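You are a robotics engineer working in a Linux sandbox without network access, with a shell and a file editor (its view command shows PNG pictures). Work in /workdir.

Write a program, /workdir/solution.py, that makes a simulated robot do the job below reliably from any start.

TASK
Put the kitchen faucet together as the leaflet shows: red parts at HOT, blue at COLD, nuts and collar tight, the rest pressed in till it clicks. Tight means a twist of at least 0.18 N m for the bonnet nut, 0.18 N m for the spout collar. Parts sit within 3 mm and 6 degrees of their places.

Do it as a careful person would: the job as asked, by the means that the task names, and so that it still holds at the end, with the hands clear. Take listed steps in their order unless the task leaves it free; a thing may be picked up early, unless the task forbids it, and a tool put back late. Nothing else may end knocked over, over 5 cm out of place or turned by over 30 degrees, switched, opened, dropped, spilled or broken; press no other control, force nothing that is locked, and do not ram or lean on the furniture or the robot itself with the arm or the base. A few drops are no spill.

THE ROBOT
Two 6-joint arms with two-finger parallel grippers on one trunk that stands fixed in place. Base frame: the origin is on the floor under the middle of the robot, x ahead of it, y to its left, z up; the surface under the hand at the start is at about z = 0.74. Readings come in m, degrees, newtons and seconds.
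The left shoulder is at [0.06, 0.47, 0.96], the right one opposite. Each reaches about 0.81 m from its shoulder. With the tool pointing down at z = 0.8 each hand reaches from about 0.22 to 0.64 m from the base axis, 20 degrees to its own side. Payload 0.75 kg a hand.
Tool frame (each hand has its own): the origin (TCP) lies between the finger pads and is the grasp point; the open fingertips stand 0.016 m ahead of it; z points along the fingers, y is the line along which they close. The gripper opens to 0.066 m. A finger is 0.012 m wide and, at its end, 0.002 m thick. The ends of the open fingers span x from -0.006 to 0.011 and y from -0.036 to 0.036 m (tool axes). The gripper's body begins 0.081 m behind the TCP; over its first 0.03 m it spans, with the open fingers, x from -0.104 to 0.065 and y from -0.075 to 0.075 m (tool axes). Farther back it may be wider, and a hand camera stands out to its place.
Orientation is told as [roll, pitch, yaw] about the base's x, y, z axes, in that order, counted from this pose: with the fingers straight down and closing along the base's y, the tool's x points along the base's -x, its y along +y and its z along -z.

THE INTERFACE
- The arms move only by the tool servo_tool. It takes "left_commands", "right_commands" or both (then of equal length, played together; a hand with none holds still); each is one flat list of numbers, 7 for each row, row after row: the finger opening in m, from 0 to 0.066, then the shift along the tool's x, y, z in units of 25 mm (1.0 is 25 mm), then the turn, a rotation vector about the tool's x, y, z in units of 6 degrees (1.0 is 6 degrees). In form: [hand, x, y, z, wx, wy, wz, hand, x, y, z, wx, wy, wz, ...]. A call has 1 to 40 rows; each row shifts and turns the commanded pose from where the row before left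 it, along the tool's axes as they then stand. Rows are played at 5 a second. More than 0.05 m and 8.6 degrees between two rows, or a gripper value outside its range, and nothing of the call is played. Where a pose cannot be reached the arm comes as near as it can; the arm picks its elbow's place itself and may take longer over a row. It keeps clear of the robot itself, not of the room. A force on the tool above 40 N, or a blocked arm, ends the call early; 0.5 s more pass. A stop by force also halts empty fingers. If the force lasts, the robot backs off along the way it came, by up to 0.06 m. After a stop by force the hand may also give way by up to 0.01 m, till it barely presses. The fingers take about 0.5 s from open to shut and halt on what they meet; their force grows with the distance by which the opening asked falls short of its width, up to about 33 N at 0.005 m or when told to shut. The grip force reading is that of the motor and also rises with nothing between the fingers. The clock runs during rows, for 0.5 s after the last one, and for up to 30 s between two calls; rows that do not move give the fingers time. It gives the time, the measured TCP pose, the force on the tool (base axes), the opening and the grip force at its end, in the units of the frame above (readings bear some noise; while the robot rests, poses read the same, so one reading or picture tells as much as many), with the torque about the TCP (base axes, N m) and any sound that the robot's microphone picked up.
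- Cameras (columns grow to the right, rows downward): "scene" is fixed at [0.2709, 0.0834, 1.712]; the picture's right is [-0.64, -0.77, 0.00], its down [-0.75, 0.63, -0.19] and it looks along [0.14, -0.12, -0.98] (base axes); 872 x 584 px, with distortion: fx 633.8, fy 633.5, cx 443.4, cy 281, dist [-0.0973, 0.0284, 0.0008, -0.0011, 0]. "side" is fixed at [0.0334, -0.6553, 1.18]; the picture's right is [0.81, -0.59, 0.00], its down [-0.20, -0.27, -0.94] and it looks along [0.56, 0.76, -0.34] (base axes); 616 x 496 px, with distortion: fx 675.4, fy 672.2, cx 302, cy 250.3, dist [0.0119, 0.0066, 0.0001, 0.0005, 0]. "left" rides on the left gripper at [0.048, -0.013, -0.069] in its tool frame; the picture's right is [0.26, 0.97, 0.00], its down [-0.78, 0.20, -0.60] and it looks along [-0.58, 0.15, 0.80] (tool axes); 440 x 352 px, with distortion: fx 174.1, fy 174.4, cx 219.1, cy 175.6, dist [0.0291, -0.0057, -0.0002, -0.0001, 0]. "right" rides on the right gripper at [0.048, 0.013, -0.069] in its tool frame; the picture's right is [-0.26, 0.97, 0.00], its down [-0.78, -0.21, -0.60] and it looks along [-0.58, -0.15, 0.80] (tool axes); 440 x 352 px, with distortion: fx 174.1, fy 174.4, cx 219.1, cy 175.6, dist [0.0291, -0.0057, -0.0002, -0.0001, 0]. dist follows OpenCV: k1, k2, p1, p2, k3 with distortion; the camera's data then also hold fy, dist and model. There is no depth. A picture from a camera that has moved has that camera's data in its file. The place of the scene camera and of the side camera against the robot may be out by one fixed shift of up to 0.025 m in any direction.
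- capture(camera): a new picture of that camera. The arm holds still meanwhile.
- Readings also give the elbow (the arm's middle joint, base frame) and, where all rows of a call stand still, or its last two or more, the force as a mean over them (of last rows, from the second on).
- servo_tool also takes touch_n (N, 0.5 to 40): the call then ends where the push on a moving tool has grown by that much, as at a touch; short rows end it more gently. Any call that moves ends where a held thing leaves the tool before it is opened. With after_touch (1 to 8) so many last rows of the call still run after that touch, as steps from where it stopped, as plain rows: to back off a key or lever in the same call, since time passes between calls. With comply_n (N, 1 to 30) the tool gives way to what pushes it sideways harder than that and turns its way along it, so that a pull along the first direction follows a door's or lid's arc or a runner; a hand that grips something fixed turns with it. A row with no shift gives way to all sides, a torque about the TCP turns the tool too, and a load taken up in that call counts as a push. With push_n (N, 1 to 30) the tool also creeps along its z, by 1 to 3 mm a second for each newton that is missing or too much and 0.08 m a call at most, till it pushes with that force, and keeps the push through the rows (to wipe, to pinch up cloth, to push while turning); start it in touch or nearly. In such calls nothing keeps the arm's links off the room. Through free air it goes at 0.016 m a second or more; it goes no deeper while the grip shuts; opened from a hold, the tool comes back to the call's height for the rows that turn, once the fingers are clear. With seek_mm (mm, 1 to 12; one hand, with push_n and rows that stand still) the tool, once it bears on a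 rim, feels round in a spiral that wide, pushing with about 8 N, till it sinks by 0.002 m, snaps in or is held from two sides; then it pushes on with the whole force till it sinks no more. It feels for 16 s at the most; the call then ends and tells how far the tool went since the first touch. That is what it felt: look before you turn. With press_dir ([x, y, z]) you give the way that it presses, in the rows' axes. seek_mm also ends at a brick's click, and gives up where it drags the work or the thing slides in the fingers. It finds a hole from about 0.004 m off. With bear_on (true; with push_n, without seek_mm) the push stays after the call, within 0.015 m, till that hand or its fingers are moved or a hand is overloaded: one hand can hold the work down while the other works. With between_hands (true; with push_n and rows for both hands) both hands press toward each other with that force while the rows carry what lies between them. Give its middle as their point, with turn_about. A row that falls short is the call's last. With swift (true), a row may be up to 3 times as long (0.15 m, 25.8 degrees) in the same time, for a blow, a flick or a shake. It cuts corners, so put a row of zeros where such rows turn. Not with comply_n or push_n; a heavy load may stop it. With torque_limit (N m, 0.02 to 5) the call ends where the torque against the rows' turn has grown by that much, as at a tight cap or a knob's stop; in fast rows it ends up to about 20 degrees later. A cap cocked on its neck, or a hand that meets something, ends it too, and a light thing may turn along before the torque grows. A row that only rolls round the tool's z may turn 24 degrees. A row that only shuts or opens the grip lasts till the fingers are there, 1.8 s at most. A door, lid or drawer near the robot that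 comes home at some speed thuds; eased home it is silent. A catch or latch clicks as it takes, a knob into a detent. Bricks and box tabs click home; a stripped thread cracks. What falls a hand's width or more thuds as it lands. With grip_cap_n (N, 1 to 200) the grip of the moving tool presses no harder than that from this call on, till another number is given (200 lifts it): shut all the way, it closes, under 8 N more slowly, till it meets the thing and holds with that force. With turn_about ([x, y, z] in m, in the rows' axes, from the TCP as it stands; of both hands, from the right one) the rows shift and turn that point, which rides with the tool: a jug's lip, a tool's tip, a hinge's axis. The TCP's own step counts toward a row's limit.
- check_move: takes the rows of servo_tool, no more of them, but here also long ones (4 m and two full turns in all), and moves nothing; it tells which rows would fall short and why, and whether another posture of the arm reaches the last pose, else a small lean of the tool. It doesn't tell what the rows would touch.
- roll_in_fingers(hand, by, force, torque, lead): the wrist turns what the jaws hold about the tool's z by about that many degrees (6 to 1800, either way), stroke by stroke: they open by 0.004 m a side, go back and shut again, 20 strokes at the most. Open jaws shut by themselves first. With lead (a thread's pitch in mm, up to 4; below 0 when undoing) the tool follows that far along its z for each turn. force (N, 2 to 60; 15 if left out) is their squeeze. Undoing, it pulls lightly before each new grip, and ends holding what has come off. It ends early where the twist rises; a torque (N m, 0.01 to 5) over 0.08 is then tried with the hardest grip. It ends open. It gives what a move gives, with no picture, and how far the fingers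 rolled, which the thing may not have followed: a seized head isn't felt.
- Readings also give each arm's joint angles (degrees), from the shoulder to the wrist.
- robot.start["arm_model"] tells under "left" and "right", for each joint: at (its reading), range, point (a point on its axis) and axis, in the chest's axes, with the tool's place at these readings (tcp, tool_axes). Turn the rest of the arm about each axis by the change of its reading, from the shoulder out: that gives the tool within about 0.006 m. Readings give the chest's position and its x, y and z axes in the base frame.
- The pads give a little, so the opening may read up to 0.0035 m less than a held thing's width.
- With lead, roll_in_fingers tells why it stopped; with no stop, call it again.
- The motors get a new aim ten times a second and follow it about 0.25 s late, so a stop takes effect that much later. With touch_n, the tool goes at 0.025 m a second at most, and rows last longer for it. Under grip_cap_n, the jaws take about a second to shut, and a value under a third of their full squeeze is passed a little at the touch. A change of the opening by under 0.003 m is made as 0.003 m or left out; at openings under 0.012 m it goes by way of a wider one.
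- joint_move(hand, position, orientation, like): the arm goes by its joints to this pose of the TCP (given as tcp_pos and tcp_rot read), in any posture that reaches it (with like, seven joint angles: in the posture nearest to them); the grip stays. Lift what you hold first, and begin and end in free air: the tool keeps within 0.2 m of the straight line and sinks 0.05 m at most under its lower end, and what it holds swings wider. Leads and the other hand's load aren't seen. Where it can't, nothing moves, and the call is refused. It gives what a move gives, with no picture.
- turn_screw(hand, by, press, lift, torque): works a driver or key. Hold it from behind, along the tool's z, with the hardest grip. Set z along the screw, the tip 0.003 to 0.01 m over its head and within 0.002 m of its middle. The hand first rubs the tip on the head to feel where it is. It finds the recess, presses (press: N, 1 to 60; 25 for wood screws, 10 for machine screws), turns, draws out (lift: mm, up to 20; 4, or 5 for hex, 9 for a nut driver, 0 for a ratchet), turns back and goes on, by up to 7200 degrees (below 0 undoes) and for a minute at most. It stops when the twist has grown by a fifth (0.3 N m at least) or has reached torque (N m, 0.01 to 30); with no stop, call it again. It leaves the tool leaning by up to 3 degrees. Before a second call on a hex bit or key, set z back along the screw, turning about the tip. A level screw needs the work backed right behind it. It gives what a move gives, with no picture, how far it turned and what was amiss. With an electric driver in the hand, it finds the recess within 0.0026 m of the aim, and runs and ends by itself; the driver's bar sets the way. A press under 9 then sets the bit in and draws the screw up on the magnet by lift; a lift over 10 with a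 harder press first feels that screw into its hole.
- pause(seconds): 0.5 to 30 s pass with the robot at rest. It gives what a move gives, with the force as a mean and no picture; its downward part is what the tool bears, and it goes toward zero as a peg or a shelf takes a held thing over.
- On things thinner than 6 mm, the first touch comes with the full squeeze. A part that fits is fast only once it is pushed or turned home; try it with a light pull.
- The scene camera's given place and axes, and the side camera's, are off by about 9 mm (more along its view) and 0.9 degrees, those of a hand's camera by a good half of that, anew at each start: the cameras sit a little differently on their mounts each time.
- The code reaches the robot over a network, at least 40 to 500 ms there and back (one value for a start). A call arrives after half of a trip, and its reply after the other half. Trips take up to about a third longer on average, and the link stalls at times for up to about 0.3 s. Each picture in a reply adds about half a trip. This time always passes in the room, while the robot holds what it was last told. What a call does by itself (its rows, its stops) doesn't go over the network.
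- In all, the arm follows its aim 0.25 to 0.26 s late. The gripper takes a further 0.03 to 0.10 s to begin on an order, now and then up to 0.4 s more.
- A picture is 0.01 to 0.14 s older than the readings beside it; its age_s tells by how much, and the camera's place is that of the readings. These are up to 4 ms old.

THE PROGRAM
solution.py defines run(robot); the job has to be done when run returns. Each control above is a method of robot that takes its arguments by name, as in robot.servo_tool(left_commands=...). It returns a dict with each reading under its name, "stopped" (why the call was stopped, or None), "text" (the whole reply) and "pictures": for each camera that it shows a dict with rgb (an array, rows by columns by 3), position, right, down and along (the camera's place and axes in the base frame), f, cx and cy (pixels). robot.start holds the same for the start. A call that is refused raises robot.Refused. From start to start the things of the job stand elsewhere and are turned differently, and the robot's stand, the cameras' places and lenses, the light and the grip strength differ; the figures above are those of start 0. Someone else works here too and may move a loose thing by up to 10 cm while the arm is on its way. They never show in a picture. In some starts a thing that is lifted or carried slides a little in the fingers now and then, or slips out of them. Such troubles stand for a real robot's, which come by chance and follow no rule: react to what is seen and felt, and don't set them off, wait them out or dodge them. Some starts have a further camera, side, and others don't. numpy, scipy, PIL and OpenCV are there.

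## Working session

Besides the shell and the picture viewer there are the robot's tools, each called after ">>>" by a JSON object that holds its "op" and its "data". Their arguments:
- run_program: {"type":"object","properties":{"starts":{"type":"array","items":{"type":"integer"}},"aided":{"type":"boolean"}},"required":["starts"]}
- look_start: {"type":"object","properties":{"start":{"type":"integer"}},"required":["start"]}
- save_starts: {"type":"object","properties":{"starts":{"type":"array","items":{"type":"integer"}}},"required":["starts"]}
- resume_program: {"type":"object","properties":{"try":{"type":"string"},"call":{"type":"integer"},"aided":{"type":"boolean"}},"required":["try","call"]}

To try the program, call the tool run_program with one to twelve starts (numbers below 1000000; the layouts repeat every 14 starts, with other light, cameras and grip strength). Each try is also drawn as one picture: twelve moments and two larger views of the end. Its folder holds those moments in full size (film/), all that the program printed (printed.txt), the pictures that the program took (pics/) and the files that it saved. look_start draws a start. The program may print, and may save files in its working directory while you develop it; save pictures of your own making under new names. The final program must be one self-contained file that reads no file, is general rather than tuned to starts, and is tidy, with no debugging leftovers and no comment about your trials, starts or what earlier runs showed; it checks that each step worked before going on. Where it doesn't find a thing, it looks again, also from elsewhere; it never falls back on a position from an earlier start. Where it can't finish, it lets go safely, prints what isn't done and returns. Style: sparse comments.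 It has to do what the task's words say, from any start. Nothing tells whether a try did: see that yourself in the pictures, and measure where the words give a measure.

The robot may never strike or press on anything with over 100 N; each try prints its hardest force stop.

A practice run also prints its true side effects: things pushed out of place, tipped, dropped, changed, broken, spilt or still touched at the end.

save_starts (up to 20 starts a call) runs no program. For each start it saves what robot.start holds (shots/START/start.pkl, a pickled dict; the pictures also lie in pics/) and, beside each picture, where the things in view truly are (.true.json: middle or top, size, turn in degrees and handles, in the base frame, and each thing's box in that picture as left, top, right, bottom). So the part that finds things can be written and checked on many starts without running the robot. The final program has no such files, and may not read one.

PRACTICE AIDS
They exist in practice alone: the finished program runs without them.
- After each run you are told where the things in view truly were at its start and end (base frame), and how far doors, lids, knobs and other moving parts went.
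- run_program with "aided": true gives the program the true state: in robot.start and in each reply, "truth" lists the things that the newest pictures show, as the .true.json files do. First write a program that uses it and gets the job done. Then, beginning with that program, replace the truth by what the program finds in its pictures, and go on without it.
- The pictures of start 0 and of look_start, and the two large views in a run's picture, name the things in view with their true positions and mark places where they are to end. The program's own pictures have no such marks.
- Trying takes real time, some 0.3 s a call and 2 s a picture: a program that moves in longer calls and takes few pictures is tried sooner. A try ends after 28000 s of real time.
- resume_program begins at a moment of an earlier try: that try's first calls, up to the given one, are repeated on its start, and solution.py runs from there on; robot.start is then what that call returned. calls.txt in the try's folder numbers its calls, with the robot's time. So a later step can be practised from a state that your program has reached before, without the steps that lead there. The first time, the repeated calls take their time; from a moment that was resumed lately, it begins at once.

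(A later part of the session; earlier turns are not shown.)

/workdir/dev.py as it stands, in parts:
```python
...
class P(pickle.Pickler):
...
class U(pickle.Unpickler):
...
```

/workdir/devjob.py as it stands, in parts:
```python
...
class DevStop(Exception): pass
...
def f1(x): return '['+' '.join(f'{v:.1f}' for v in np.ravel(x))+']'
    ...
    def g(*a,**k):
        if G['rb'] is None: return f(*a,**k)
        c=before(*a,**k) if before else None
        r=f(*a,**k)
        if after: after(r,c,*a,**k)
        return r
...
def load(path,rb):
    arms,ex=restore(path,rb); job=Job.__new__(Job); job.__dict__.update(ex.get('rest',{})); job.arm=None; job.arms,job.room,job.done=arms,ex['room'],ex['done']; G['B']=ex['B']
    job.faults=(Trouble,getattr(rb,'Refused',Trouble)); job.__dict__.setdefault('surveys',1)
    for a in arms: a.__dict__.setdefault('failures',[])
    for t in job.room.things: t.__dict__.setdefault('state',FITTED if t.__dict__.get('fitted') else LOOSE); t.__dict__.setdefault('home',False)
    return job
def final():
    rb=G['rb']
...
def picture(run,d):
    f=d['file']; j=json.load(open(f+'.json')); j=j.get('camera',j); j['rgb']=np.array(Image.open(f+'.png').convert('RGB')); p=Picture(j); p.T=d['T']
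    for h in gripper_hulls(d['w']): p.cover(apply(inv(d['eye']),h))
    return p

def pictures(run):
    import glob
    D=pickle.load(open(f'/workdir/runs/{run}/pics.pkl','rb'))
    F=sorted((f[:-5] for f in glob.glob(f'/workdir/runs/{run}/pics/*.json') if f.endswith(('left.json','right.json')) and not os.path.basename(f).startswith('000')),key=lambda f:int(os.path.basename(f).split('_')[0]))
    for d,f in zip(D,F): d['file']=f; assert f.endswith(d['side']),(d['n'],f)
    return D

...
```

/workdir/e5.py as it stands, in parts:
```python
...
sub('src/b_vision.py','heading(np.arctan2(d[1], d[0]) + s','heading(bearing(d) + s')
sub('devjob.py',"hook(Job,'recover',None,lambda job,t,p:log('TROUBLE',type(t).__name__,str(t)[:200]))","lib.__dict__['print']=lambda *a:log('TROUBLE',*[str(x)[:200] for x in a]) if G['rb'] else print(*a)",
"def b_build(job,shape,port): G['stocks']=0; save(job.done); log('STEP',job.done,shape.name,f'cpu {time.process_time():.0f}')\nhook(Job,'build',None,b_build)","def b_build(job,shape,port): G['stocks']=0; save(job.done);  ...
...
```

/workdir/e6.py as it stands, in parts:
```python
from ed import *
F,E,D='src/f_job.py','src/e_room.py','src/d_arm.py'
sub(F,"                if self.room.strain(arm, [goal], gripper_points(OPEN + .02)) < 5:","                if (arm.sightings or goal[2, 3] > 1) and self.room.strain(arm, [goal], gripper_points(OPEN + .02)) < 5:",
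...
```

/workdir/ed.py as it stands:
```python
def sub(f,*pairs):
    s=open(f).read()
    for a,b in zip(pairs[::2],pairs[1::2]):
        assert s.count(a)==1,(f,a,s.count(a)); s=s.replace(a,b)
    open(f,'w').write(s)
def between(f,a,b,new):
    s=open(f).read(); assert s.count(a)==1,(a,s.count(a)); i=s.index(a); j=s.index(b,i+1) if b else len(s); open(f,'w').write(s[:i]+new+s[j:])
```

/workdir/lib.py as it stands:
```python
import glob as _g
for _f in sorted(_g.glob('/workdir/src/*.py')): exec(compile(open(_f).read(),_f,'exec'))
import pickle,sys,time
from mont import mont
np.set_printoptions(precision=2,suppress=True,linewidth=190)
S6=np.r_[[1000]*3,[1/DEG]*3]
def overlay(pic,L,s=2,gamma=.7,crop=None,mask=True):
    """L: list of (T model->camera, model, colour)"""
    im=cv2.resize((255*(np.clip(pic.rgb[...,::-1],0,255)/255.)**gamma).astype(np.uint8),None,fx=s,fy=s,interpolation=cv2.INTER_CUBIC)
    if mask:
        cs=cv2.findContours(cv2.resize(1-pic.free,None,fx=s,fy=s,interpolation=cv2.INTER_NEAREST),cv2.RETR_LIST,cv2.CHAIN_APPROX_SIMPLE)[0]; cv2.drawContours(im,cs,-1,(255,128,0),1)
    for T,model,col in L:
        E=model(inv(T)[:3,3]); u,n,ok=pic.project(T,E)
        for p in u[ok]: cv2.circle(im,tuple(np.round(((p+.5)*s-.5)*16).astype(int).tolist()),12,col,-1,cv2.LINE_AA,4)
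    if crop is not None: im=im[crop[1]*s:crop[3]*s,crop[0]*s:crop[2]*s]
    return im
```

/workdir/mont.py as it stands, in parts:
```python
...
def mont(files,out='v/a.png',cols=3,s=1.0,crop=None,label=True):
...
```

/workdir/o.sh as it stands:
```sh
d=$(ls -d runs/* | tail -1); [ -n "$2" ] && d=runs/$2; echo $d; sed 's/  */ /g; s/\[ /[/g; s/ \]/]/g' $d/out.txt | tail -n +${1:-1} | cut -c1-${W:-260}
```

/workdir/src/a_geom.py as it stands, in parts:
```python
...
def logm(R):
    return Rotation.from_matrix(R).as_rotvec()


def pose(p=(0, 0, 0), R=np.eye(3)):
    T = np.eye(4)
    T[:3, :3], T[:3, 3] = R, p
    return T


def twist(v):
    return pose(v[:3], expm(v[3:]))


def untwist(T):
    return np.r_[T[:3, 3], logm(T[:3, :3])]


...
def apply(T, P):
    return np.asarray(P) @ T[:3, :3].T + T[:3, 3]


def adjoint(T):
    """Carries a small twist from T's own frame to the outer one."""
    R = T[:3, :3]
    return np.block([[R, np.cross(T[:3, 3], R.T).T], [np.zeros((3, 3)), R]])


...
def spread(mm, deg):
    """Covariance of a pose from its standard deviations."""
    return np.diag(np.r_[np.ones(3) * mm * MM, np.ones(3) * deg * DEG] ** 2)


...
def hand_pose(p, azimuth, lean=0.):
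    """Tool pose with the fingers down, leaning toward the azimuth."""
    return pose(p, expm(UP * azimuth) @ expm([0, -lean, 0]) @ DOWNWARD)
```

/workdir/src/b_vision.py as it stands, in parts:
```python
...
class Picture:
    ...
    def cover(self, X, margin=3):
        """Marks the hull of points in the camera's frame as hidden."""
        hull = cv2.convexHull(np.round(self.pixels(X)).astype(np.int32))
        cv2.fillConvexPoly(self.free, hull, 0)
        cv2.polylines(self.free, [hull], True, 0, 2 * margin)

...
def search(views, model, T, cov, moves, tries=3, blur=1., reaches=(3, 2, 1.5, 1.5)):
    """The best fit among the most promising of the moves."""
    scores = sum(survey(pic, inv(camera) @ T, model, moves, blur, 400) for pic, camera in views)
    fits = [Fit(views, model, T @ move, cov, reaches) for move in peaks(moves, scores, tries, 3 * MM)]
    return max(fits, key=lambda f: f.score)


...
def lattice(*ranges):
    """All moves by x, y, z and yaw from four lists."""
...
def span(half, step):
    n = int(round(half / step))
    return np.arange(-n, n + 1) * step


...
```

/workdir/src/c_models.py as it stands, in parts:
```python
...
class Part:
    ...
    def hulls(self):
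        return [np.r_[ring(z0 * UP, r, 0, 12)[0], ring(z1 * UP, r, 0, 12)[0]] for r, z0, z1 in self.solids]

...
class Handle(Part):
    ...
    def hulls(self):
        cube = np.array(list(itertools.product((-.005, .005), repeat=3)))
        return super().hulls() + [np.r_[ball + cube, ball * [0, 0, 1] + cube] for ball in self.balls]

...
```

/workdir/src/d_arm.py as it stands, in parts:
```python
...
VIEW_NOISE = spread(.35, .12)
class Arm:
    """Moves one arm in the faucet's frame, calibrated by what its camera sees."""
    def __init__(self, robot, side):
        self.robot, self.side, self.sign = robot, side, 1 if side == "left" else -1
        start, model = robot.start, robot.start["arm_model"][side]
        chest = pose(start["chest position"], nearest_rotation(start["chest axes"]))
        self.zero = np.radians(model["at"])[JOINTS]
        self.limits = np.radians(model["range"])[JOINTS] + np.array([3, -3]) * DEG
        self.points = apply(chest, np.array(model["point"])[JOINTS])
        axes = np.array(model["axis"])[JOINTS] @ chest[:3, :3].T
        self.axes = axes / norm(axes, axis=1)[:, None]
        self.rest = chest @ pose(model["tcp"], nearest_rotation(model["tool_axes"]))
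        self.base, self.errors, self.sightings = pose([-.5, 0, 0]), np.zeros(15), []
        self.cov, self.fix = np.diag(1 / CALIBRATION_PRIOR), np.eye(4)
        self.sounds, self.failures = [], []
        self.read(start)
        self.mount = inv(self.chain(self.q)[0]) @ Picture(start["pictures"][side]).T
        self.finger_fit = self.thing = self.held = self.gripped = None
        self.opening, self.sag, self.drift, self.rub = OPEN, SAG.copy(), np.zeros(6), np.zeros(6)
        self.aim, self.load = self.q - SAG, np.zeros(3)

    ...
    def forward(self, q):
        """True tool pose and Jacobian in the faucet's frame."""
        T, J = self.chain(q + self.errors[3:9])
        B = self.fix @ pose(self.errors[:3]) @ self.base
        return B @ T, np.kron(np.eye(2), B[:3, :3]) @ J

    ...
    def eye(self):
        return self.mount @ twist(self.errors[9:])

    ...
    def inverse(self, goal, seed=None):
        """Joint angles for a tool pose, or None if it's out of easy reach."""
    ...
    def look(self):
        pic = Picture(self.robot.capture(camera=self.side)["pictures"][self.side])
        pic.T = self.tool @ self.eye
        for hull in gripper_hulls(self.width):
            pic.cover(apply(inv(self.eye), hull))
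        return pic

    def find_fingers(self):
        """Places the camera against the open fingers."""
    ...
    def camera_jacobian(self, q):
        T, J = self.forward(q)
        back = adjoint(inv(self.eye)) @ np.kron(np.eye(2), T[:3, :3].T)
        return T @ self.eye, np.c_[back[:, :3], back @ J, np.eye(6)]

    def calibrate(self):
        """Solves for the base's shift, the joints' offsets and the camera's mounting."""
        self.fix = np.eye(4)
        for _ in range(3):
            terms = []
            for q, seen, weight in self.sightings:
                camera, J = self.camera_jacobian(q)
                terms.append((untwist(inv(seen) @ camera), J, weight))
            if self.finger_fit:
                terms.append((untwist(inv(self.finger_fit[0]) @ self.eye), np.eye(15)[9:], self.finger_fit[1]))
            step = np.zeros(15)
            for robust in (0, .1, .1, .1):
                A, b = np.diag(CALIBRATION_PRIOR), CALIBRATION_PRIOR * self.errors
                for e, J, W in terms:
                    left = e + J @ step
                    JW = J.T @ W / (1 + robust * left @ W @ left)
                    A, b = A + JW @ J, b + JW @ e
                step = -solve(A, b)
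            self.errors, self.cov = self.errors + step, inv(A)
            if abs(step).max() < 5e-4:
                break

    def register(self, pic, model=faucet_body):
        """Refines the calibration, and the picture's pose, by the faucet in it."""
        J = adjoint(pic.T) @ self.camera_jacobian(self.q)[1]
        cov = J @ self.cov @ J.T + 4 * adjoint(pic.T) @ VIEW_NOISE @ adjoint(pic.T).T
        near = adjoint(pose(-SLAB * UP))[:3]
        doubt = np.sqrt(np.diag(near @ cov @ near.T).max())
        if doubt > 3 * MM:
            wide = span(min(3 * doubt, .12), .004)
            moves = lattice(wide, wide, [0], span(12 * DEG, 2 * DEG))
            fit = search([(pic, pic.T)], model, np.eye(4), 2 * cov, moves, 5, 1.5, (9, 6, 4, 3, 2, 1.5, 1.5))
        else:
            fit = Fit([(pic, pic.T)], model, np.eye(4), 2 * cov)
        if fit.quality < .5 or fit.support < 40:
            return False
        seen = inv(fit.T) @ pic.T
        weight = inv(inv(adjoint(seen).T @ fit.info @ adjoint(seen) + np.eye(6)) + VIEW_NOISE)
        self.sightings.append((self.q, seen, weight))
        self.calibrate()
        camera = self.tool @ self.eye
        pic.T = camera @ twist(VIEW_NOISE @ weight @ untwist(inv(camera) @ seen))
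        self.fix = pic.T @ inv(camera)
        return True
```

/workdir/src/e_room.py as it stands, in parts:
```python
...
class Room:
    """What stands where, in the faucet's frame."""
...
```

```bash
cd /workdir; cp -r src old/src_035; W=230 sh o.sh 1 035_start79 | head -60; cat dev.py
```

```text
runs/035_start79
39 t81 stock 16 pics: cartridge board [-21.7 253.5 740.5], spout board [-35.3 -212.3 740.1], spout [39.9 -188.4 741.9], bonnet nut [-171.9 135.7 740.2], bonnet nut [-82.3 127.6 739.9], spout collar [-103.9 15.9 740.0], cross handl
39 t81 B [-509.3 0.1 0.0] -0.1
39 t81 STEP 0 spout bushing cpu 55
39 t81 pick right spout bushing [-110.0 -237.0 764.1] az 90 lean 28 strain 6.7
39 t81 way r 24 rows 59 nodes 13 edges 0.7s toll 0.0
41 t116 locate reg- q 0.41 s 41 alt [1.6 2.1 1.1] d [7.4 10.1 0.0] | true-est [-7.0 -9.5 -0.1] yaw 5 tilt 0
41 t116 pick right spout bushing [-102.7 -226.9 764.1] az 105 lean 28 strain 6.9
43 t132 locate reg- q 0.38 s 39 alt [3.8 1.0 1.1] d [-1.9 -0.1 -0.0] | true-est [-5.1 -9.4 -0.1] yaw 5 tilt 0
46 t134 locate reg- q 0.40 s 40 alt [] d [0.4 0.5 -0.0] | true-est [-5.5 -9.9 -0.2] yaw 5 tilt 0
52 t140 locate reg- q 0.37 s 37 alt [] d [-0.1 0.2 -0.0] | true-est [-5.4 -9.1 -0.2] yaw 5 tilt 0
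56 t149 grip r F[1.8 -3.6 20.3] Mz -0.07 w 25.5 33.0 
59 t153 inspect-SLID reg- q 0.67 s 49 d [1.9 0.1 -6.2 -0.0 -3.0 0.0] w 25.2 foot[-112.3 -124.6 -33.4] tilt[2.2 -1.8] | true-est [-6.3 -5.2 -5.6] yaw 6 tilt 2
59 t153 way r 23 rows 53 nodes 19 edges 0.7s toll 0.9
61 t159 inspect reg- q 0.48 s 35 d [0.2 0.0 -0.3 -0.0 -0.2 0.0] w 25.2 foot[-7.3 -0.4 8.7] tilt[0.8 1.0] | true-est [-15.9 4.9 -3.7] yaw -55 tilt 2
67 t165 inspect reg- q 0.50 s 37 d [-0.0 0.0 0.2 0.0 -0.0 0.0] w 25.2 foot[0.6 0.3 7.2] tilt[0.0 -0.4] | true-est [-15.9 4.2 -3.2] yaw -56 tilt 1
73 t170 inspect reg- q 0.48 s 35 d [-0.0 0.0 -0.4 0.1 0.1 -0.0] w 25.2 foot[0.3 -0.1 3.0] tilt[-0.4 0.2] | true-est [-15.6 4.6 -3.0] yaw -55 tilt 0
74 t172 push 0 r F[-2.2 -0.4 8.6] Mz -0.06 w 25.2 foot[1.3 2.1 2.8] tilt[-0.6 -0.5] 
75 t172 push 3 r F[2.2 3.0 7.5] Mz 0.05 w 25.2 foot[1.0 1.8 2.9] tilt[-0.5 -0.4] 
77 t190 SEEK r F[-5.8 -7.1 0.1] Mz 0.06 w 25.2 foot[-0.1 3.4 2.8] tilt[0.1 0.0] []
78 t191 push 0 r F[11.2 13.1 0.5] Mz -0.07 w 25.2 foot[-1.4 2.7 2.8] tilt[0.1 0.1] 
79 t192 push 0 r F[11.9 13.0 -1.3] Mz 0.03 w 25.2 foot[-1.3 2.0 2.7] tilt[0.0 0.1] 
80 t192 inspect reg- q 0.44 s 32 d [0.0 -0.0 -0.1 -0.0 -0.1 -0.0] w 25.2 foot[-1.3 1.9 2.8] tilt[-0.0 0.1] | true-est [-16.0 4.5 -2.8] yaw -54 tilt 0
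85 t196 inspect reg- q 0.47 s 34 d [0.0 0.0 -0.1 0.0 -0.0 0.0] w 25.2 foot[-0.6 -1.5 2.7] tilt[0.0 0.0] | true-est [-15.7 4.9 -2.7] yaw -55 tilt 0
90 t200 inspect reg- q 0.48 s 35 d [-0.0 -0.0 0.1 0.0 0.0 -0.0] w 25.2 foot[-0.3 -0.2 2.9] tilt[0.0 0.1] | true-est [-16.0 4.7 -2.9] yaw -54 tilt 0
91 t202 push 0 r F[1.6 -0.5 10.7] Mz 0.04 w 25.2 foot[1.4 1.2 2.7] tilt[-0.7 -0.3] 
92 t203 push 3 r F[2.5 4.6 7.6] Mz -0.04 w 25.2 foot[0.7 0.8 2.8] tilt[-0.4 -0.2] 
94 t221 SEEK r F[1.8 1.1 1.0] Mz 0.06 w 25.2 foot[-1.4 1.0 2.7] tilt[0.2 0.3] []
95 t222 push 0 r F[10.3 12.8 -0.2] Mz 0.03 w 25.2 foot[-1.2 0.3 2.6] tilt[-0.1 0.1] 
96 t223 push 0 r F[-2.9 -2.2 -3.1] Mz 0.10 w 25.2 foot[-2.5 -0.5 3.5] tilt[0.3 0.4] 
97 t223 inspect reg- q 0.51 s 37 d [0.2 0.0 -0.1 0.0 -0.1 -0.0] w 25.2 foot[-2.7 -0.6 3.5] tilt[0.2 0.4] | true-est [-15.6 5.1 -2.5] yaw -54 tilt 0
102 t227 inspect-SLID reg- q 0.51 s 37 d [-0.2 -0.1 0.2 -0.1 -0.7 -0.0] w 25.2 foot[-0.0 1.1 2.6] tilt[-0.1 -0.5] | true-est [-16.3 4.4 -2.6] yaw -54 tilt 0
104 t228 inspect reg- q 0.45 s 33 d [0.0 0.0 -0.2 0.0 -0.0 0.0] w 25.2 foot[-0.5 -0.2 2.8] tilt[-0.0 -0.5] | true-est [-15.8 3.7 -2.8] yaw -54 tilt 1
105 t230 push 0 r F[-9.3 -10.6 6.2] Mz -0.11 w 25.2 foot[3.0 0.1 2.8] tilt[-0.9 -0.3] 
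106 t231 push 3 r F[-7.6 -9.7 3.0] Mz 0.03 w 25.2 foot[1.7 -1.0 2.6] tilt[-0.3 0.2] 
108 t249 SEEK r F[-4.0 -3.9 0.8] Mz 0.01 w 25.2 foot[1.3 0.2 2.6] tilt[-0.4 0.2] []
109 t250 push 0 r F[11.1 13.4 -0.4] Mz -0.07 w 25.2 foot[0.7 0.1 2.7] tilt[-0.5 0.1] 
110 t251 push 0 r F[0.5 1.4 -3.3] Mz -0.08 w 25.2 foot[-1.4 -0.6 3.7] tilt[0.0 0.3] 
111 t251 inspect reg- q 0.47 s 34 d [0.0 0.0 -0.1 0.0 -0.0 0.0] w 25.2 foot[-1.4 -0.6 3.9] tilt[0.0 0.3] | true-est [-15.9 4.1 -2.9] yaw -53 tilt 1
116 t255 inspect reg- q 0.47 s 34 d [-0.0 0.0 -0.0 0.0 0.0 0.0] w 25.2 foot[0.6 0.6 2.8] tilt[-0.2 0.3] | true-est [-15.9 4.8 -2.8] yaw -53 tilt 0
121 t259 inspect reg- q 0.41 s 30 d [-0.0 -0.0 0.0 0.0 -0.1 -0.0] w 25.2 foot[0.0 -0.5 3.0] tilt[0.1 0.4] | true-est [-15.3 4.0 -3.0] yaw -53 tilt 1
122 t260 push 0 r F[5.0 7.0 10.5] Mz 0.04 w 25.2 foot[3.1 2.2 2.7] tilt[-0.8 -0.5] 
123 t262 push 3 r F[9.9 11.3 7.3] Mz 0.09 w 25.2 foot[2.5 1.7 2.7] tilt[-0.7 -0.5] 
125 t279 SEEK r F[4.5 5.2 1.3] Mz -0.05 w 24.8 foot[2.1 3.2 3.2] tilt[-0.5 -0.6] []
126 t280 push 0 r F[6.9 8.8 -0.8] Mz -0.10 w 24.8 foot[-0.3 0.8 2.8] tilt[-0.1 0.0] 
127 t282 push 0 r F[1.1 1.6 -4.4] Mz -0.11 w 24.8 foot[-0.9 -0.6 2.9] tilt[0.1 0.3] 
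127 t282 TROUBLE spout bushing: the spout bushing won't go in
128 t284 push 0 r F[-0.4 0.4 -5.3] Mz -0.11 w 24.8 foot[-1.8 -2.1 32.9] tilt[0.3 0.8] 
130 t286 inspect-SLID reg- q 0.50 s 36 d [-0.1 -0.0 1.6 0.0 3.5 -0.0] w 24.8 foot[-0.6 -1.7 13.2] tilt[1.6 3.5] | true-est [-14.7 4.2 -2.2] yaw -38 tilt 1
136 t291 inspect reg- q 0.48 s 35 d [0.1 0.0 -0.2 -0.0 -0.0 0.0] w 24.8 foot[-0.2 1.1 6.1] tilt[-0.0 -0.1] | true-est [-15.0 3.4 -3.1] yaw -37 tilt 3
141 t295 inspect reg- q 0.49 s 36 d [-0.0 -0.0 -0.1 -0.1 0.0 0.0] w 24.8 foot[-0.1 -0.7 2.5] tilt[0.1 0.1] | true-est [-16.2 3.2 -2.5] yaw -37 tilt 3
142 t297 push 0 r F[2.8 1.7 8.4] Mz 0.07 w 24.8 foot[1.6 1.8 1.9] tilt[-0.3 -0.6] 
143 t298 push 3 r F[4.2 3.4 7.5] Mz 0.09 w 24.8 foot[1.5 1.7 1.9] tilt[-0.4 -0.5] 
145 t315 SEEK r F[-2.3 -1.7 0.8] Mz -0.03 w 24.8 foot[0.5 1.5 2.2] tilt[0.3 -0.1] []
146 t316 push 0 r F[12.9 12.2 0.5] Mz -0.05 w 24.8 foot[-0.2 0.1 2.0] tilt[-0.1 0.1] 
147 t317 push 0 r F[1.1 1.9 -3.8] Mz 0.02 w 24.8 foot[-2.0 -0.4 3.4] tilt[0.5 0.3] 
148 t317 inspect reg- q 0.35 s 26 d [0.1 0.0 -0.2 0.1 0.1 -0.0] w 24.8 foot[-2.1 -0.6 3.5] tilt[0.4 0.4] | true-est [-15.2 3.1 -2.5] yaw -37 tilt 0
151 t319 inspect reg- q 0.39 s 28 d [-0.1 -0.1 0.1 -0.1 0.1 -0.0] w 24.8 foot[-0.2 0.2 2.1] tilt[0.5 0.3] | true-est [-16.1 3.3 -2.1] yaw -37 tilt 0
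152 t321 push 0 r F[7.3 7.7 6.5] Mz -0.02 w 24.8 foot[2.3 2.2 2.0] tilt[-0.4 -0.5] 
153 t322 push 3 r F[5.1 7.0 7.1] Mz -0.02 w 24.8 foot[2.1 1.8 2.0] tilt[-0.6 -0.4] 
from lib import *
import os,traceback
class Proxy:
    def __init__(s,robot): s._r=robot; s.start=robot.start; s.Refused=robot.Refused; s.n=0; s.log=[]; s.truth=robot.start.get('truth'); s.time=0
    def __getattr__(s,name):
        def f(**k):
            s.n+=1
            r=getattr(s._r,name)(**k)
            if r.get('truth'): s.truth=r['truth']
            s.time=r.get('time',s.time)
            s.log.append((s.n,name,k,{a:b for a,b in r.items() if a not in('pictures',)}))
            return r
        return f
LOG=[None]
def say(*a):
    if LOG[0] is None: LOG[0]=open('out.txt','w')
    print(*a,file=LOG[0],flush=True)
def extras(r): return {k:str(v)[:110] for k,v in r.items() if not k.startswith(('left_','right_','chest','text','truth','pictures','time','stops so','stopped in')) and 'joints allow' not in k and v is not None}
def show(a,tag='',goal=None):
    T=a.tool; say(a.robot.n,f't{a.robot.time:.0f}',tag,a.side[0],'p',(T[:3,3]*1000).round(1) if goal is None else (a.miss(goal)*S6).round(1),'F',a.force.round(1),'M',a.torque.round(2),'w',round(a.width*1000,1),a.squeeze,'lag',np.degrees(a.q-a.aim).round(1),extras(a.reply) or '')
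SHAPES={k:v for k,v in globals().items() if isinstance(v,(Part,Board))}
class P(pickle.Pickler):
    def persistent_id(s,o): return next((k for k,v in SHAPES.items() if v is o),None)
class U(pickle.Unpickler):
    def persistent_load(s,k): return SHAPES[k]
    def find_class(s,m,n):
        if n in('Proxy','Robot') or m=='__main__': return type('Stub',(),{})
        return super().find_class(m,n)
def checkpoint(name,arms,**extra):
    rb=arms[0].robot
    P(open(f'ck_{name}.pkl','wb')).dump((rb.n,[{k:v for k,v in a.__dict__.items() if k!='robot'} for a in arms],extra)); say('CHECKPOINT',name,rb.n)
def restore(path,rb):
    n,ds,extra=U(open(path,'rb')).load(); rb.n=n; arms=[]
    for d in ds: a=Arm.__new__(Arm); a.__dict__.update(d); a.robot=rb; arms.append(a); a.__dict__.setdefault('load',np.zeros(6))
    return arms,extra
SHOTS=[]
def keep(pic,a,tag,**k): SHOTS.append(dict(tag=tag,side=a.side if a else None,pic=slim(pic),tool=a.tool if a else None,eye=a.eye if a else None,w=a.width if a else None,truth=a.robot.truth if a else None,**k))
def slim(pic): d=dict(pic.__dict__); d.pop('known',0); d['rgb']=d['rgb'].astype(np.float16); d['free']=d['free'].copy(); return d
def fat(d): p=Picture.__new__(Picture); p.__dict__.update(d); p.rgb=p.rgb.astype(np.float32); return p
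def shots(run):
    S=pickle.load(open(f'/workdir/runs/{run}/shots.pkl','rb'))
    for s in S: s['pic']=fat(s['pic'])
    return S
def harness(f):
    def run(robot):
        rb=Proxy(robot); LOG[0]=None; SHOTS.clear()
        try: f(rb)
        except Exception: say(traceback.format_exc()); print(traceback.format_exc()[-600:])
        finally: pickle.dump(SHOTS,open('shots.pkl','wb')); pickle.dump(rb.log,open('log.pkl','wb'))
    return run
```

```bash
cd /workdir; cat > t63.py <<'E'
from devjob import *
run=sys.argv[1]; side=sys.argv[2]
D=pictures(run)
n,ds,ex=U(open(f'runs/{run}/ck_0.pkl','rb')).load()
d=ds[side=='right']; a=Arm.__new__(Arm); a.__dict__.update(d)
print('errors',a.errors*np.r_[[1000]*3,[1/DEG]*6,S6])
for q,seen,W in a.sightings:
    cam,J=a.camera_jacobian(q); e=untwist(inv(seen)@cam); print(np.degrees(q).round(),seen[:3,3]*1000,e*S6,round(e@W@e,1))
if a.finger_fit: print(untwist(inv(a.finger_fit[0])@a.eye)*S6)
ims=[]
for p in D:
    if p['n']<=n and p['side']==side:
        print(p['n'],p.get('ok'))
        pic=picture(run,p); im=overlay(pic,[(inv(pic.T),faucet_body,(0,255,0))],1); cv2.putText(im,f"{p['n']} {p.get('ok')}",(5,15),0,.5,(0,255,255),1); ims.append(im)
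mont(ims,cols=3)
E
rm -f v/*.png; python t63.py 035_start79 right; ls v
```

```text
errors [-10.39  15.34  -0.82  -2.27  -0.6    0.09   0.48   1.13  -1.9    0.58  -6.71  -1.02  -0.02   0.83   0.42]
[50. 21. 65. -3. 90. 35.] [-183.4  -112.27 1106.63] [ 2.05 -7.63 -3.71 -1.42 -0.68 -0.22] 26.6
[ 37.  20.  69.  -2.  90. -53.] [ -89.08 -252.49 1096.14] [-1.14  0.16 -0.23 -0.04  0.11  0.12] 0.8
[43. 27. 59. -1. 94. 93.] [-106.86  -89.05 1094.04] [ 1.43  0.01 -0.18  0.07 -0.2  -0.12] 1.1
[ 52.   7. 104.  -0.  68.  41.] [-262.42 -164.08 1006.15] [-0.58  0.07 -1.38  0.1   0.07  0.03] 0.7
[-0.49  0.31 -0.07  0.13  0.39  0.03]
24 None
25 True
27 True
29 True
31 True
33 False
35 False
37 False
39 False
a.png
cams0.pkl
```

View /workdir/v/a.png

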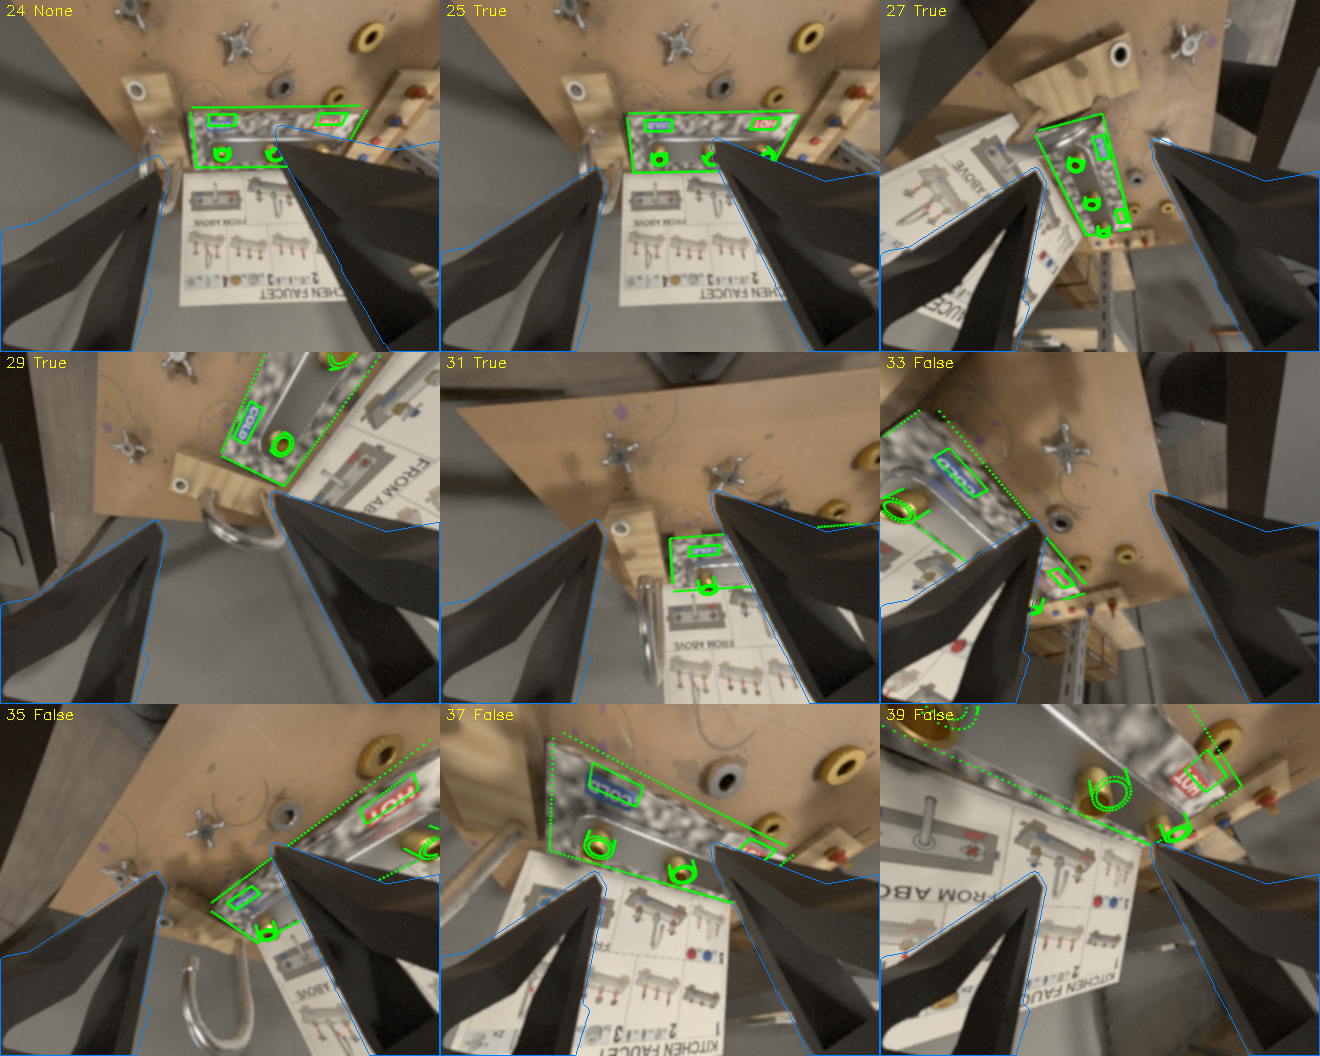

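```bash
cd /workdir; ls runs | tr '\n' ' '; cat > t64.py <<'E'
from devjob import *
import json
def raw(d):
    f=d['file']; j=json.load(open(f+'.json')); j=j.get('camera',j); j['rgb']=np.array(Image.open(f+'.png').convert('RGB')); return j
class FakeRobot:
    def capture(s,camera): return dict(pictures={camera:s.pic})
def fresh(run,side):
    n,ds,ex=U(open(f'runs/{run}/ck_0.pkl','rb')).load()
    a=Arm.__new__(Arm); a.__dict__.update(ds[side=='right']); a.robot=FakeRobot()
    a.errors=np.zeros(15); a.sightings=[]; a.cov=np.diag(1/CALIBRATION_PRIOR); a.fix=np.eye(4); a.finger_fit=None
    D=[d for d in pictures(run) if d['n']<=n and d['side']==side]
    return a,D
def last(run,side):
    import glob
    f=max(glob.glob(f'runs/{run}/ck_*.pkl'),key=lambda f:int(f.split('_')[-1][:-4]))
    n,ds,ex=U(open(f,'rb')).load(); a=Arm.__new__(Arm); a.__dict__.update(ds[side=='right']); a.fix=np.eye(4); return a
def setup(a,d): a.q=d['q']; a.width=d['w']; a.robot.pic=raw(d)
SC=np.r_[[1000]*3,[1/DEG]*6,S6]
if __name__=='__main__':
    run,side=sys.argv[1:3]
    a,D=fresh(run,side)
    setup(a,D[0]); print(a.find_fingers())
    for d in D[1:]:
        setup(a,d); pic=a.look()
        J = adjoint(pic.T) @ a.camera_jacobian(a.q)[1]
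        cov = J @ a.cov @ J.T + 4 * adjoint(pic.T) @ VIEW_NOISE @ adjoint(pic.T).T
        near = adjoint(pose(-SLAB * UP))[:3]; doubt = np.sqrt(np.diag(near @ cov @ near.T).max())
        f=Fit([(pic,pic.T)],faucet_body,np.eye(4),2*cov)
        t=time.process_time()
        wide=span(.024,.004); g=search([(pic, pic.T)], faucet_body, np.eye(4), 30*cov, lattice(wide, wide, [0], span(6 * DEG, 2 * DEG)), 5, 1.5, (9, 6, 4, 3, 2, 1.5, 1.5))
        print(d['n'],f'doubt {doubt*1000:.1f} narrow {f.quality:.2f} {f.support:.0f} wide {g.quality:.2f} {g.support:.0f}',(apply(g.T,SLAB*UP)-SLAB*UP)*1000,np.degrees(logm(g.T[:3,:3])),f'{time.process_time()-t:.1f}s')
        print('   ',a.register(pic),a.errors*SC)
E
python t64.py 035_start79 right
```

```text
002_start0 003_start0 003_start1 003_start3 004_start0 005_start1 005_start19 005_start23 006_start0 007_start0 008_start0 009_start0 010_start0 011_start0 012_start0 013_start0 014_start0 015_start0 016_start0 017_start0 018_start0 019_start0 020_start0 021_start0 022_start28 022_start29 022_start30 022_start31 022_start32 022_start33 022_start34 025_start28 025_start30 026_start28 026_start29 026_start31 026_start32 026_start35 026_start36 026_start37 026_start38 027_start40 027_start41 027_start42 027_start43 027_start44 027_start45 027_start46 027_start47 027_start48 027_start49 027_start50 027_start51 028_start44 029_start52 029_start53 029_start54 029_start55 029_start56 029_start57 029_start58 029_start59 029_start60 029_start61 029_start62 029_start64 030_start54 031_start61 032_start63 032_start64 032_start65 032_start66 032_start67 032_start68 032_start69 032_start70 032_start71 032_start72 032_start73 032_start74 033_start74 034_start65 035_start75 035_start76 035_start77 035_start78 035_start79 035_start80 035_start81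 035_start82 035_start83 035_start84 035_start85 035_start86 True
25 doubt 51.4 narrow 0.60 262 wide 0.53 231 [ 4.21 -3.57 -3.82] [-0.75  1.85 -0.34] 0.2s
    True [13.49 -1.77  0.3  -0.08 -0.46 -0.    2.12  1.09 -0.18  1.31 -6.76 -0.98  0.03  0.27  0.32]
27 doubt 4.1 narrow 0.41 220 wide 0.53 285 [8.2  6.24 5.44] [1.16 1.3  0.16] 0.2s
    True [-10.55  22.49  -0.03  -3.26  -1.41   1.5    0.97   0.38  -2.92   0.72  -6.27  -1.16   0.36   0.71   0.34]
29 doubt 2.2 narrow 0.61 164 wide 0.66 177 [-0.26  3.98  0.81] [ 0.48  1.67 -0.26] 0.2s
    True [-11.5   16.03   0.17  -2.37  -0.67   0.41   0.43   0.79  -1.99   0.59  -6.72  -1.04  -0.02   0.81   0.41]
31 doubt 3.6 narrow 0.58 131 wide 0.60 136 [-1.37 -0.33 -1.44] [0.03 2.15 0.41] 0.2s
    True [-10.39  15.34  -0.82  -2.27  -0.6    0.09   0.48   1.13  -1.9    0.58  -6.71  -1.02  -0.02   0.83   0.42]
33 doubt 2.2 narrow 0.25 82 wide 0.67 201 [ 9.47 -1.22 -3.09] [-0.75  1.73 -0.39] 0.2s
    False [-10.39  15.34  -0.82  -2.27  -0.6    0.09   0.48   1.13  -1.9    0.58  -6.71  -1.02  -0.02   0.83   0.42]
35 doubt 2.0 narrow 0.49 173 wide 0.70 247 [ 8.46  0.34 -2.76] [-0.    1.86 -0.63] 0.2s
    False [-10.39  15.34  -0.82  -2.27  -0.6    0.09   0.48   1.13  -1.9    0.58  -6.71  -1.02  -0.02   0.83   0.42]
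37 doubt 2.0 narrow 0.19 79 wide 0.62 270 [ 8.55 -4.    0.29] [-0.37  1.37 -0.25] 0.2s
    False [-10.39  15.34  -0.82  -2.27  -0.6    0.09   0.48   1.13  -1.9    0.58  -6.71  -1.02  -0.02   0.83   0.42]
39 doubt 2.6 narrow 0.17 58 wide 0.59 207 [13.74 -6.78  1.79] [-0.76  0.48 -0.63] 0.2s
    False [-10.39  15.34  -0.82  -2.27  -0.6    0.09   0.48   1.13  -1.9    0.58  -6.71  -1.02  -0.02   0.83   0.42]
```

```bash
cd /workdir; cat > t65.py <<'E'
from t64 import *
import glob
def rooms(run):
    R=[]
    for f in glob.glob(f'runs/{run}/ck_*.pkl'):
        n,ds,ex=U(open(f,'rb')).load(); R.append((n,ex['room']))
    return sorted(R,key=first)
near=adjoint(pose(SLAB*UP))
for run in sys.argv[1:]:
    R=rooms(run); D=pictures(run); out=[]; cnt=0
    for d in D[::2]:
        if 'ok' not in d: continue
        room=([r for n,r in R if n<=d['n']] or [Room()])[-1]
        pic=picture(run,d)
        if d['held'] is not None and d['L']:
            for hull in SHAPES[d['L'][0][0]].hulls(): pic.cover(apply(inv(d['eye'])@d['held'],hull),5)
        cov=4*adjoint(pic.T)@VIEW_NOISE@adjoint(pic.T).T
        f=Fit([(pic,pic.T)],room.faucet,np.eye(4),3*cov); cnt+=1
        if f.quality<.6:
            w=span(.024,.004)
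            g=search([(pic,pic.T)],room.faucet,np.eye(4),2*cov+near@spread(6,1)@near.T,lattice(w,w,[0],span(4*DEG,2*DEG)),4,1.5,(9,6,4,3,2,1.5,1.5))
            e=norm(apply(g.T,SLAB*UP)-apply(f.T,SLAB*UP))*1000
            out.append((d['n'],d['tag'],f.quality,f.support,g.quality,g.support,e))
    print(run,cnt,'low',len(out))
    for o in out:
        if o[4]>.45 and o[5]>40 and o[4]*o[5]>1.2*o[2]*o[3]: print('  %d %s narrow %.2f %.0f wide %.2f %.0f off %.1f'%o)
E
(python t65.py 035_start75 035_start76 035_start77 035_start78 035_start80 035_start81 > /tmp/a.txt &  python t65.py 035_start82 035_start83 035_start84 035_start85 035_start86 > /tmp/b.txt; wait); cat /tmp/a.txt /tmp/b.txt
```

```text
035_start75 67 low 16
  326 locate narrow 0.52 158 wide 0.57 175 off 3.1
  870 locate narrow 0.60 39 wide 0.63 46 off 7.3
035_start76 64 low 8
  138 locate narrow 0.59 46 wide 0.66 54 off 9.9
035_start77 59 low 8
035_start78 78 low 28
  785 inspect narrow 0.50 233 wide 0.66 302 off 1.7
  835 locate narrow 0.52 144 wide 0.63 180 off 2.9
035_start80 76 low 7
  143 locate narrow 0.58 125 wide 0.65 138 off 2.8
035_start81 65 low 7
035_start82 61 low 1
035_start83 90 low 13
035_start84 72 low 23
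  90 inspect narrow 0.56 102 wide 0.64 117 off 0.3
  432 check narrow 0.53 141 wide 0.60 159 off 0.3
035_start85 61 low 12
035_start86 70 low 15
  178 locate narrow 0.51 102 wide 0.58 113 off 0.6
  184 locate narrow 0.38 35 wide 0.47 46 off 6.2
```

```bash
cd /workdir; python - <<'E'
from ed import *
sub('src/d_arm.py',
"self.base, self.errors, self.sightings = pose([-.5, 0, 0]), np.zeros(15), []","self.base, self.errors, self.sightings = pose([-.5, 0, 0]), np.zeros(15), {}",
"for q, seen, weight in self.sightings:","for q, (seen, weight) in self.sightings.items():",
"camera, J = self.camera_jacobian(q)\n                terms","camera, J = self.camera_jacobian(np.array(q))\n                terms",
"        pic.T = self.tool @ self.eye\n","        pic.T, pic.q = self.tool @ self.eye, self.q\n")
between('src/d_arm.py',"    def register(self","",'''    def register(self, pic, model=faucet_body):
        """Refines the calibration, and the picture's pose, by the faucet in it."""
        pic.T, J = self.camera_jacobian(pic.q)
        cov = 2 * adjoint(pic.T) @ (J @ self.cov @ J.T + 4 * VIEW_NOISE) @ adjoint(pic.T).T
        slab = adjoint(pose(SLAB * UP))
        doubt = np.sqrt(np.diag(inv(slab) @ cov @ inv(slab).T)[:3].max())
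        fit = Fit([(pic, pic.T)], model, np.eye(4), cov)
        if doubt > 4 * MM or fit.quality < .6:
            wide = span(np.clip(2 * doubt, .024, .12), .004)
            moves = lattice(wide, wide, [0], span((12 if doubt > 4 * MM else 4) * DEG, 2 * DEG))
            far = search([(pic, pic.T)], model, np.eye(4), cov + slab @ spread(6, 1) @ slab.T, moves, 5, 1.5, (9, 6, 4, 3, 2, 1.5, 1.5))
            if far.score > fit.score + (20 + fit.score / 4) * (doubt < 4 * MM):
                fit = far
        if fit.quality < .5 or fit.support < 40:
            return False
        seen = inv(fit.T) @ pic.T
        weight = inv(inv(adjoint(seen).T @ fit.info @ adjoint(seen) + np.eye(6)) + VIEW_NOISE)
        self.sightings[tuple(pic.q)] = seen, weight
        self.calibrate()
        camera = self.camera_jacobian(pic.q)[0]
        pic.T = camera @ twist(VIEW_NOISE @ weight @ untwist(inv(camera) @ seen))
        self.fix = pic.T @ inv(camera)
        return True
''')
sub('t64.py',"a.sightings=[]","a.sightings={}")
sub('devjob.py',"    for a in arms: a.__dict__.setdefault('failures',[])\n","    for a in arms:\n        a.__dict__.setdefault('failures',[])\n        if isinstance(a.sightings,list): a.sightings={tuple(q):(s,w) for q,s,w in a.sightings}\n")
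E
cat > t66.py <<'E'
from t64 import *
def err(a,b):
    out=[]
    for p,az,lean in(((0,-.1,.87),20,10),((0,0,.87),45,30),((-.15,-.1,.77),20,0)):
        q=b.inverse(hand_pose([p[0],-b.sign*p[1],p[2]],-b.sign*az*DEG,lean*DEG))
        if q is not None: out.append(norm((a.forward(q)[0]-b.forward(q)[0])[:3,3])*1000)
    return f1(out)
for run in sys.argv[1:]:
  for side in('left','right'):
    a,D=fresh(run,side); b=last(run,side); t=time.process_time()
    n,ds,ex=U(open(f'runs/{run}/ck_0.pkl','rb')).load(); o=Arm.__new__(Arm); o.__dict__.update(ds[side=='right']); o.fix=np.eye(4)
    setup(a,D[0]); a.find_fingers(); P=[]; ok=''
    for d in D[1:]:
        setup(a,d); P.append(a.look()); ok+='-+'[a.register(P[-1])]
    a.calibrate(); e1=err(a,b); E1=a.errors.copy(); ok+=' '
    for p in P[::-1]: ok+='-+'[a.register(p)]
    a.calibrate()
    res=[]
    for q,(seen,W) in a.sightings.items(): e=untwist(inv(seen)@a.camera_jacobian(np.array(q))[0]); res.append(e@W@e)
    print(run[-2:],side[0],ok,'old',err(o,b),'pass1',e1,'pass2',err(a,b),'res',np.round(res).astype(int),f'{time.process_time()-t:.0f}s')
E
(python t66.py 035_start75 035_start76 035_start77 035_start78 035_start79 035_start80 > /tmp/a.txt &  python t66.py 035_start81 035_start82 035_start83 035_start84 035_start85 035_start86 > /tmp/b.txt; wait); cat /tmp/a.txt /tmp/b.txt
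```

```text
75 l ++++++++ ++++++++ old [0.5 0.6 1.3] pass1 [0.4 0.5 1.3] pass2 [0.5 0.5 1.2] res [1 1 0 0 1 0 0 0] 3s
75 r ++++++++ ++++++++ old [0.7 0.7 1.0] pass1 [0.6 0.6 0.9] pass2 [0.6 0.6 1.0] res [1 1 0 1 0 1 2 1] 2s
76 l ++++++++ ++++++++ old [1.1 1.1 0.9] pass1 [1.0 1.0 0.8] pass2 [1.1 1.1 0.8] res [1 0 0 0 0 0 2 0] 2s
76 r ++++++++ ++++++++ old [0.8 0.9 1.4] pass1 [0.8 0.9 1.5] pass2 [0.9 1.0 1.5] res [1 0 1 1 1 0 1 0] 2s
77 l ++++++++ ++++++++ old [1.3 1.2 1.6] pass1 [1.2 1.2 1.5] pass2 [1.2 1.3 1.4] res [1 1 1 2 4 2 1 2] 2s
77 r ++++++++ ++++++++ old [0.7 0.6 1.6] pass1 [0.7 0.8 2.1] pass2 [0.7 0.9 2.2] res [1 3 1 1 3 1 1 2] 2s
78 l ++++++++ ++++++++ old [0.8 0.8 1.5] pass1 [0.8 0.9 1.5] pass2 [0.8 1.0 1.5] res [0 1 0 0 1 1 0 1] 2s
78 r ++++++++ ++++++++ old [1.6 1.5 2.4] pass1 [1.4 1.4 2.3] pass2 [1.6 1.6 2.4] res [0 1 0 1 1 2 1 1] 2s
79 l -+++++++ +++++++- old [0.0 0.0 0.0] pass1 [0.0 0.1 0.1] pass2 [0.1 0.1 0.2] res [1 1 1 0 1 0 0] 4s
79 r ++++++++ ++++++++ old [0.0 0.0 0.0] pass1 [11.3 16.6 11.2] pass2 [11.7 17.0 11.9] res [2 1 0 1 1 1 1 1] 3s
80 l ++++++++ ++++++++ old [0.9 0.7 1.2] pass1 [0.8 0.7 1.1] pass2 [0.9 0.8 1.2] res [1 0 0 1 1 0 0 0] 2s
80 r ++++++++ ++++++++ old [0.4 0.4 1.2] pass1 [0.3 0.4 1.2] pass2 [0.3 0.5 1.2] res [0 1 1 1 2 1 1 1] 2s
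81 l ++++++++ ++++++++ old [0.5 0.5 0.5] pass1 [0.5 0.5 0.6] pass2 [0.7 0.7 0.7] res [1 0 1 1 0 2 0 1] 2s
81 r ++++++++ ++++++++ old [0.9 0.9 1.5] pass1 [0.8 0.9 1.5] pass2 [0.9 1.0 1.5] res [1 1 0 0 0 1 2 0] 2s
82 l ++++++++ ++++++++ old [0.9 0.8 1.0] pass1 [0.9 0.8 1.1] pass2 [0.9 0.9 1.2] res [0 1 1 1 3 0 1 2] 2s
82 r ++++++++ ++++++++ old [0.5 0.5 0.9] pass1 [0.4 0.4 0.9] pass2 [0.4 0.6 1.0] res [0 1 1 0 1 1 1 1] 2s
83 l ++++++++ ++++++++ old [0.4 0.2 1.2] pass1 [0.4 0.2 1.1] pass2 [0.5 0.3 1.2] res [0 1 0 0 1 1 1 1] 2s
83 r ++++++++ ++++++++ old [0.5 0.5 1.4] pass1 [0.4 0.5 1.4] pass2 [0.5 0.7 1.5] res [1 1 1 0 1 1 0 0] 2s
84 l ++++++++ ++++++++ old [1.0 0.9 1.2] pass1 [1.0 1.0 1.2] pass2 [1.0 1.0 1.3] res [0 2 0 0 1 1 1 0] 3s
84 r ++++++++ ++++++++ old [0.4 0.3 1.2] pass1 [0.3 0.3 1.2] pass2 [0.4 0.5 1.3] res [1 2 0 0 1 0 1 0] 2s
85 l ++++++++ ++++++++ old [0.9 1.0 2.1] pass1 [1.1 1.1 2.4] pass2 [1.0 1.0 2.1] res [7 0 1 1 3 1 1 1] 2s
85 r ++++++++ ++++++++ old [0.6 0.8 2.2] pass1 [0.6 0.8 2.1] pass2 [0.7 1.0 2.2] res [0 0 0 1 1 0 0 1] 2s
86 l ++++++++ ++++++++ old [1.5 1.4 1.5] pass1 [1.5 1.4 1.6] pass2 [1.5 1.5 1.6] res [0 2 1 2 3 1 2 2] 3s
86 r ++++++++ ++++++++ old [0.6 0.6 1.6] pass1 [0.6 0.6 1.6] pass2 [0.7 0.7 1.7] res [1 0 0 1 1 1 0 1] 2s
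```

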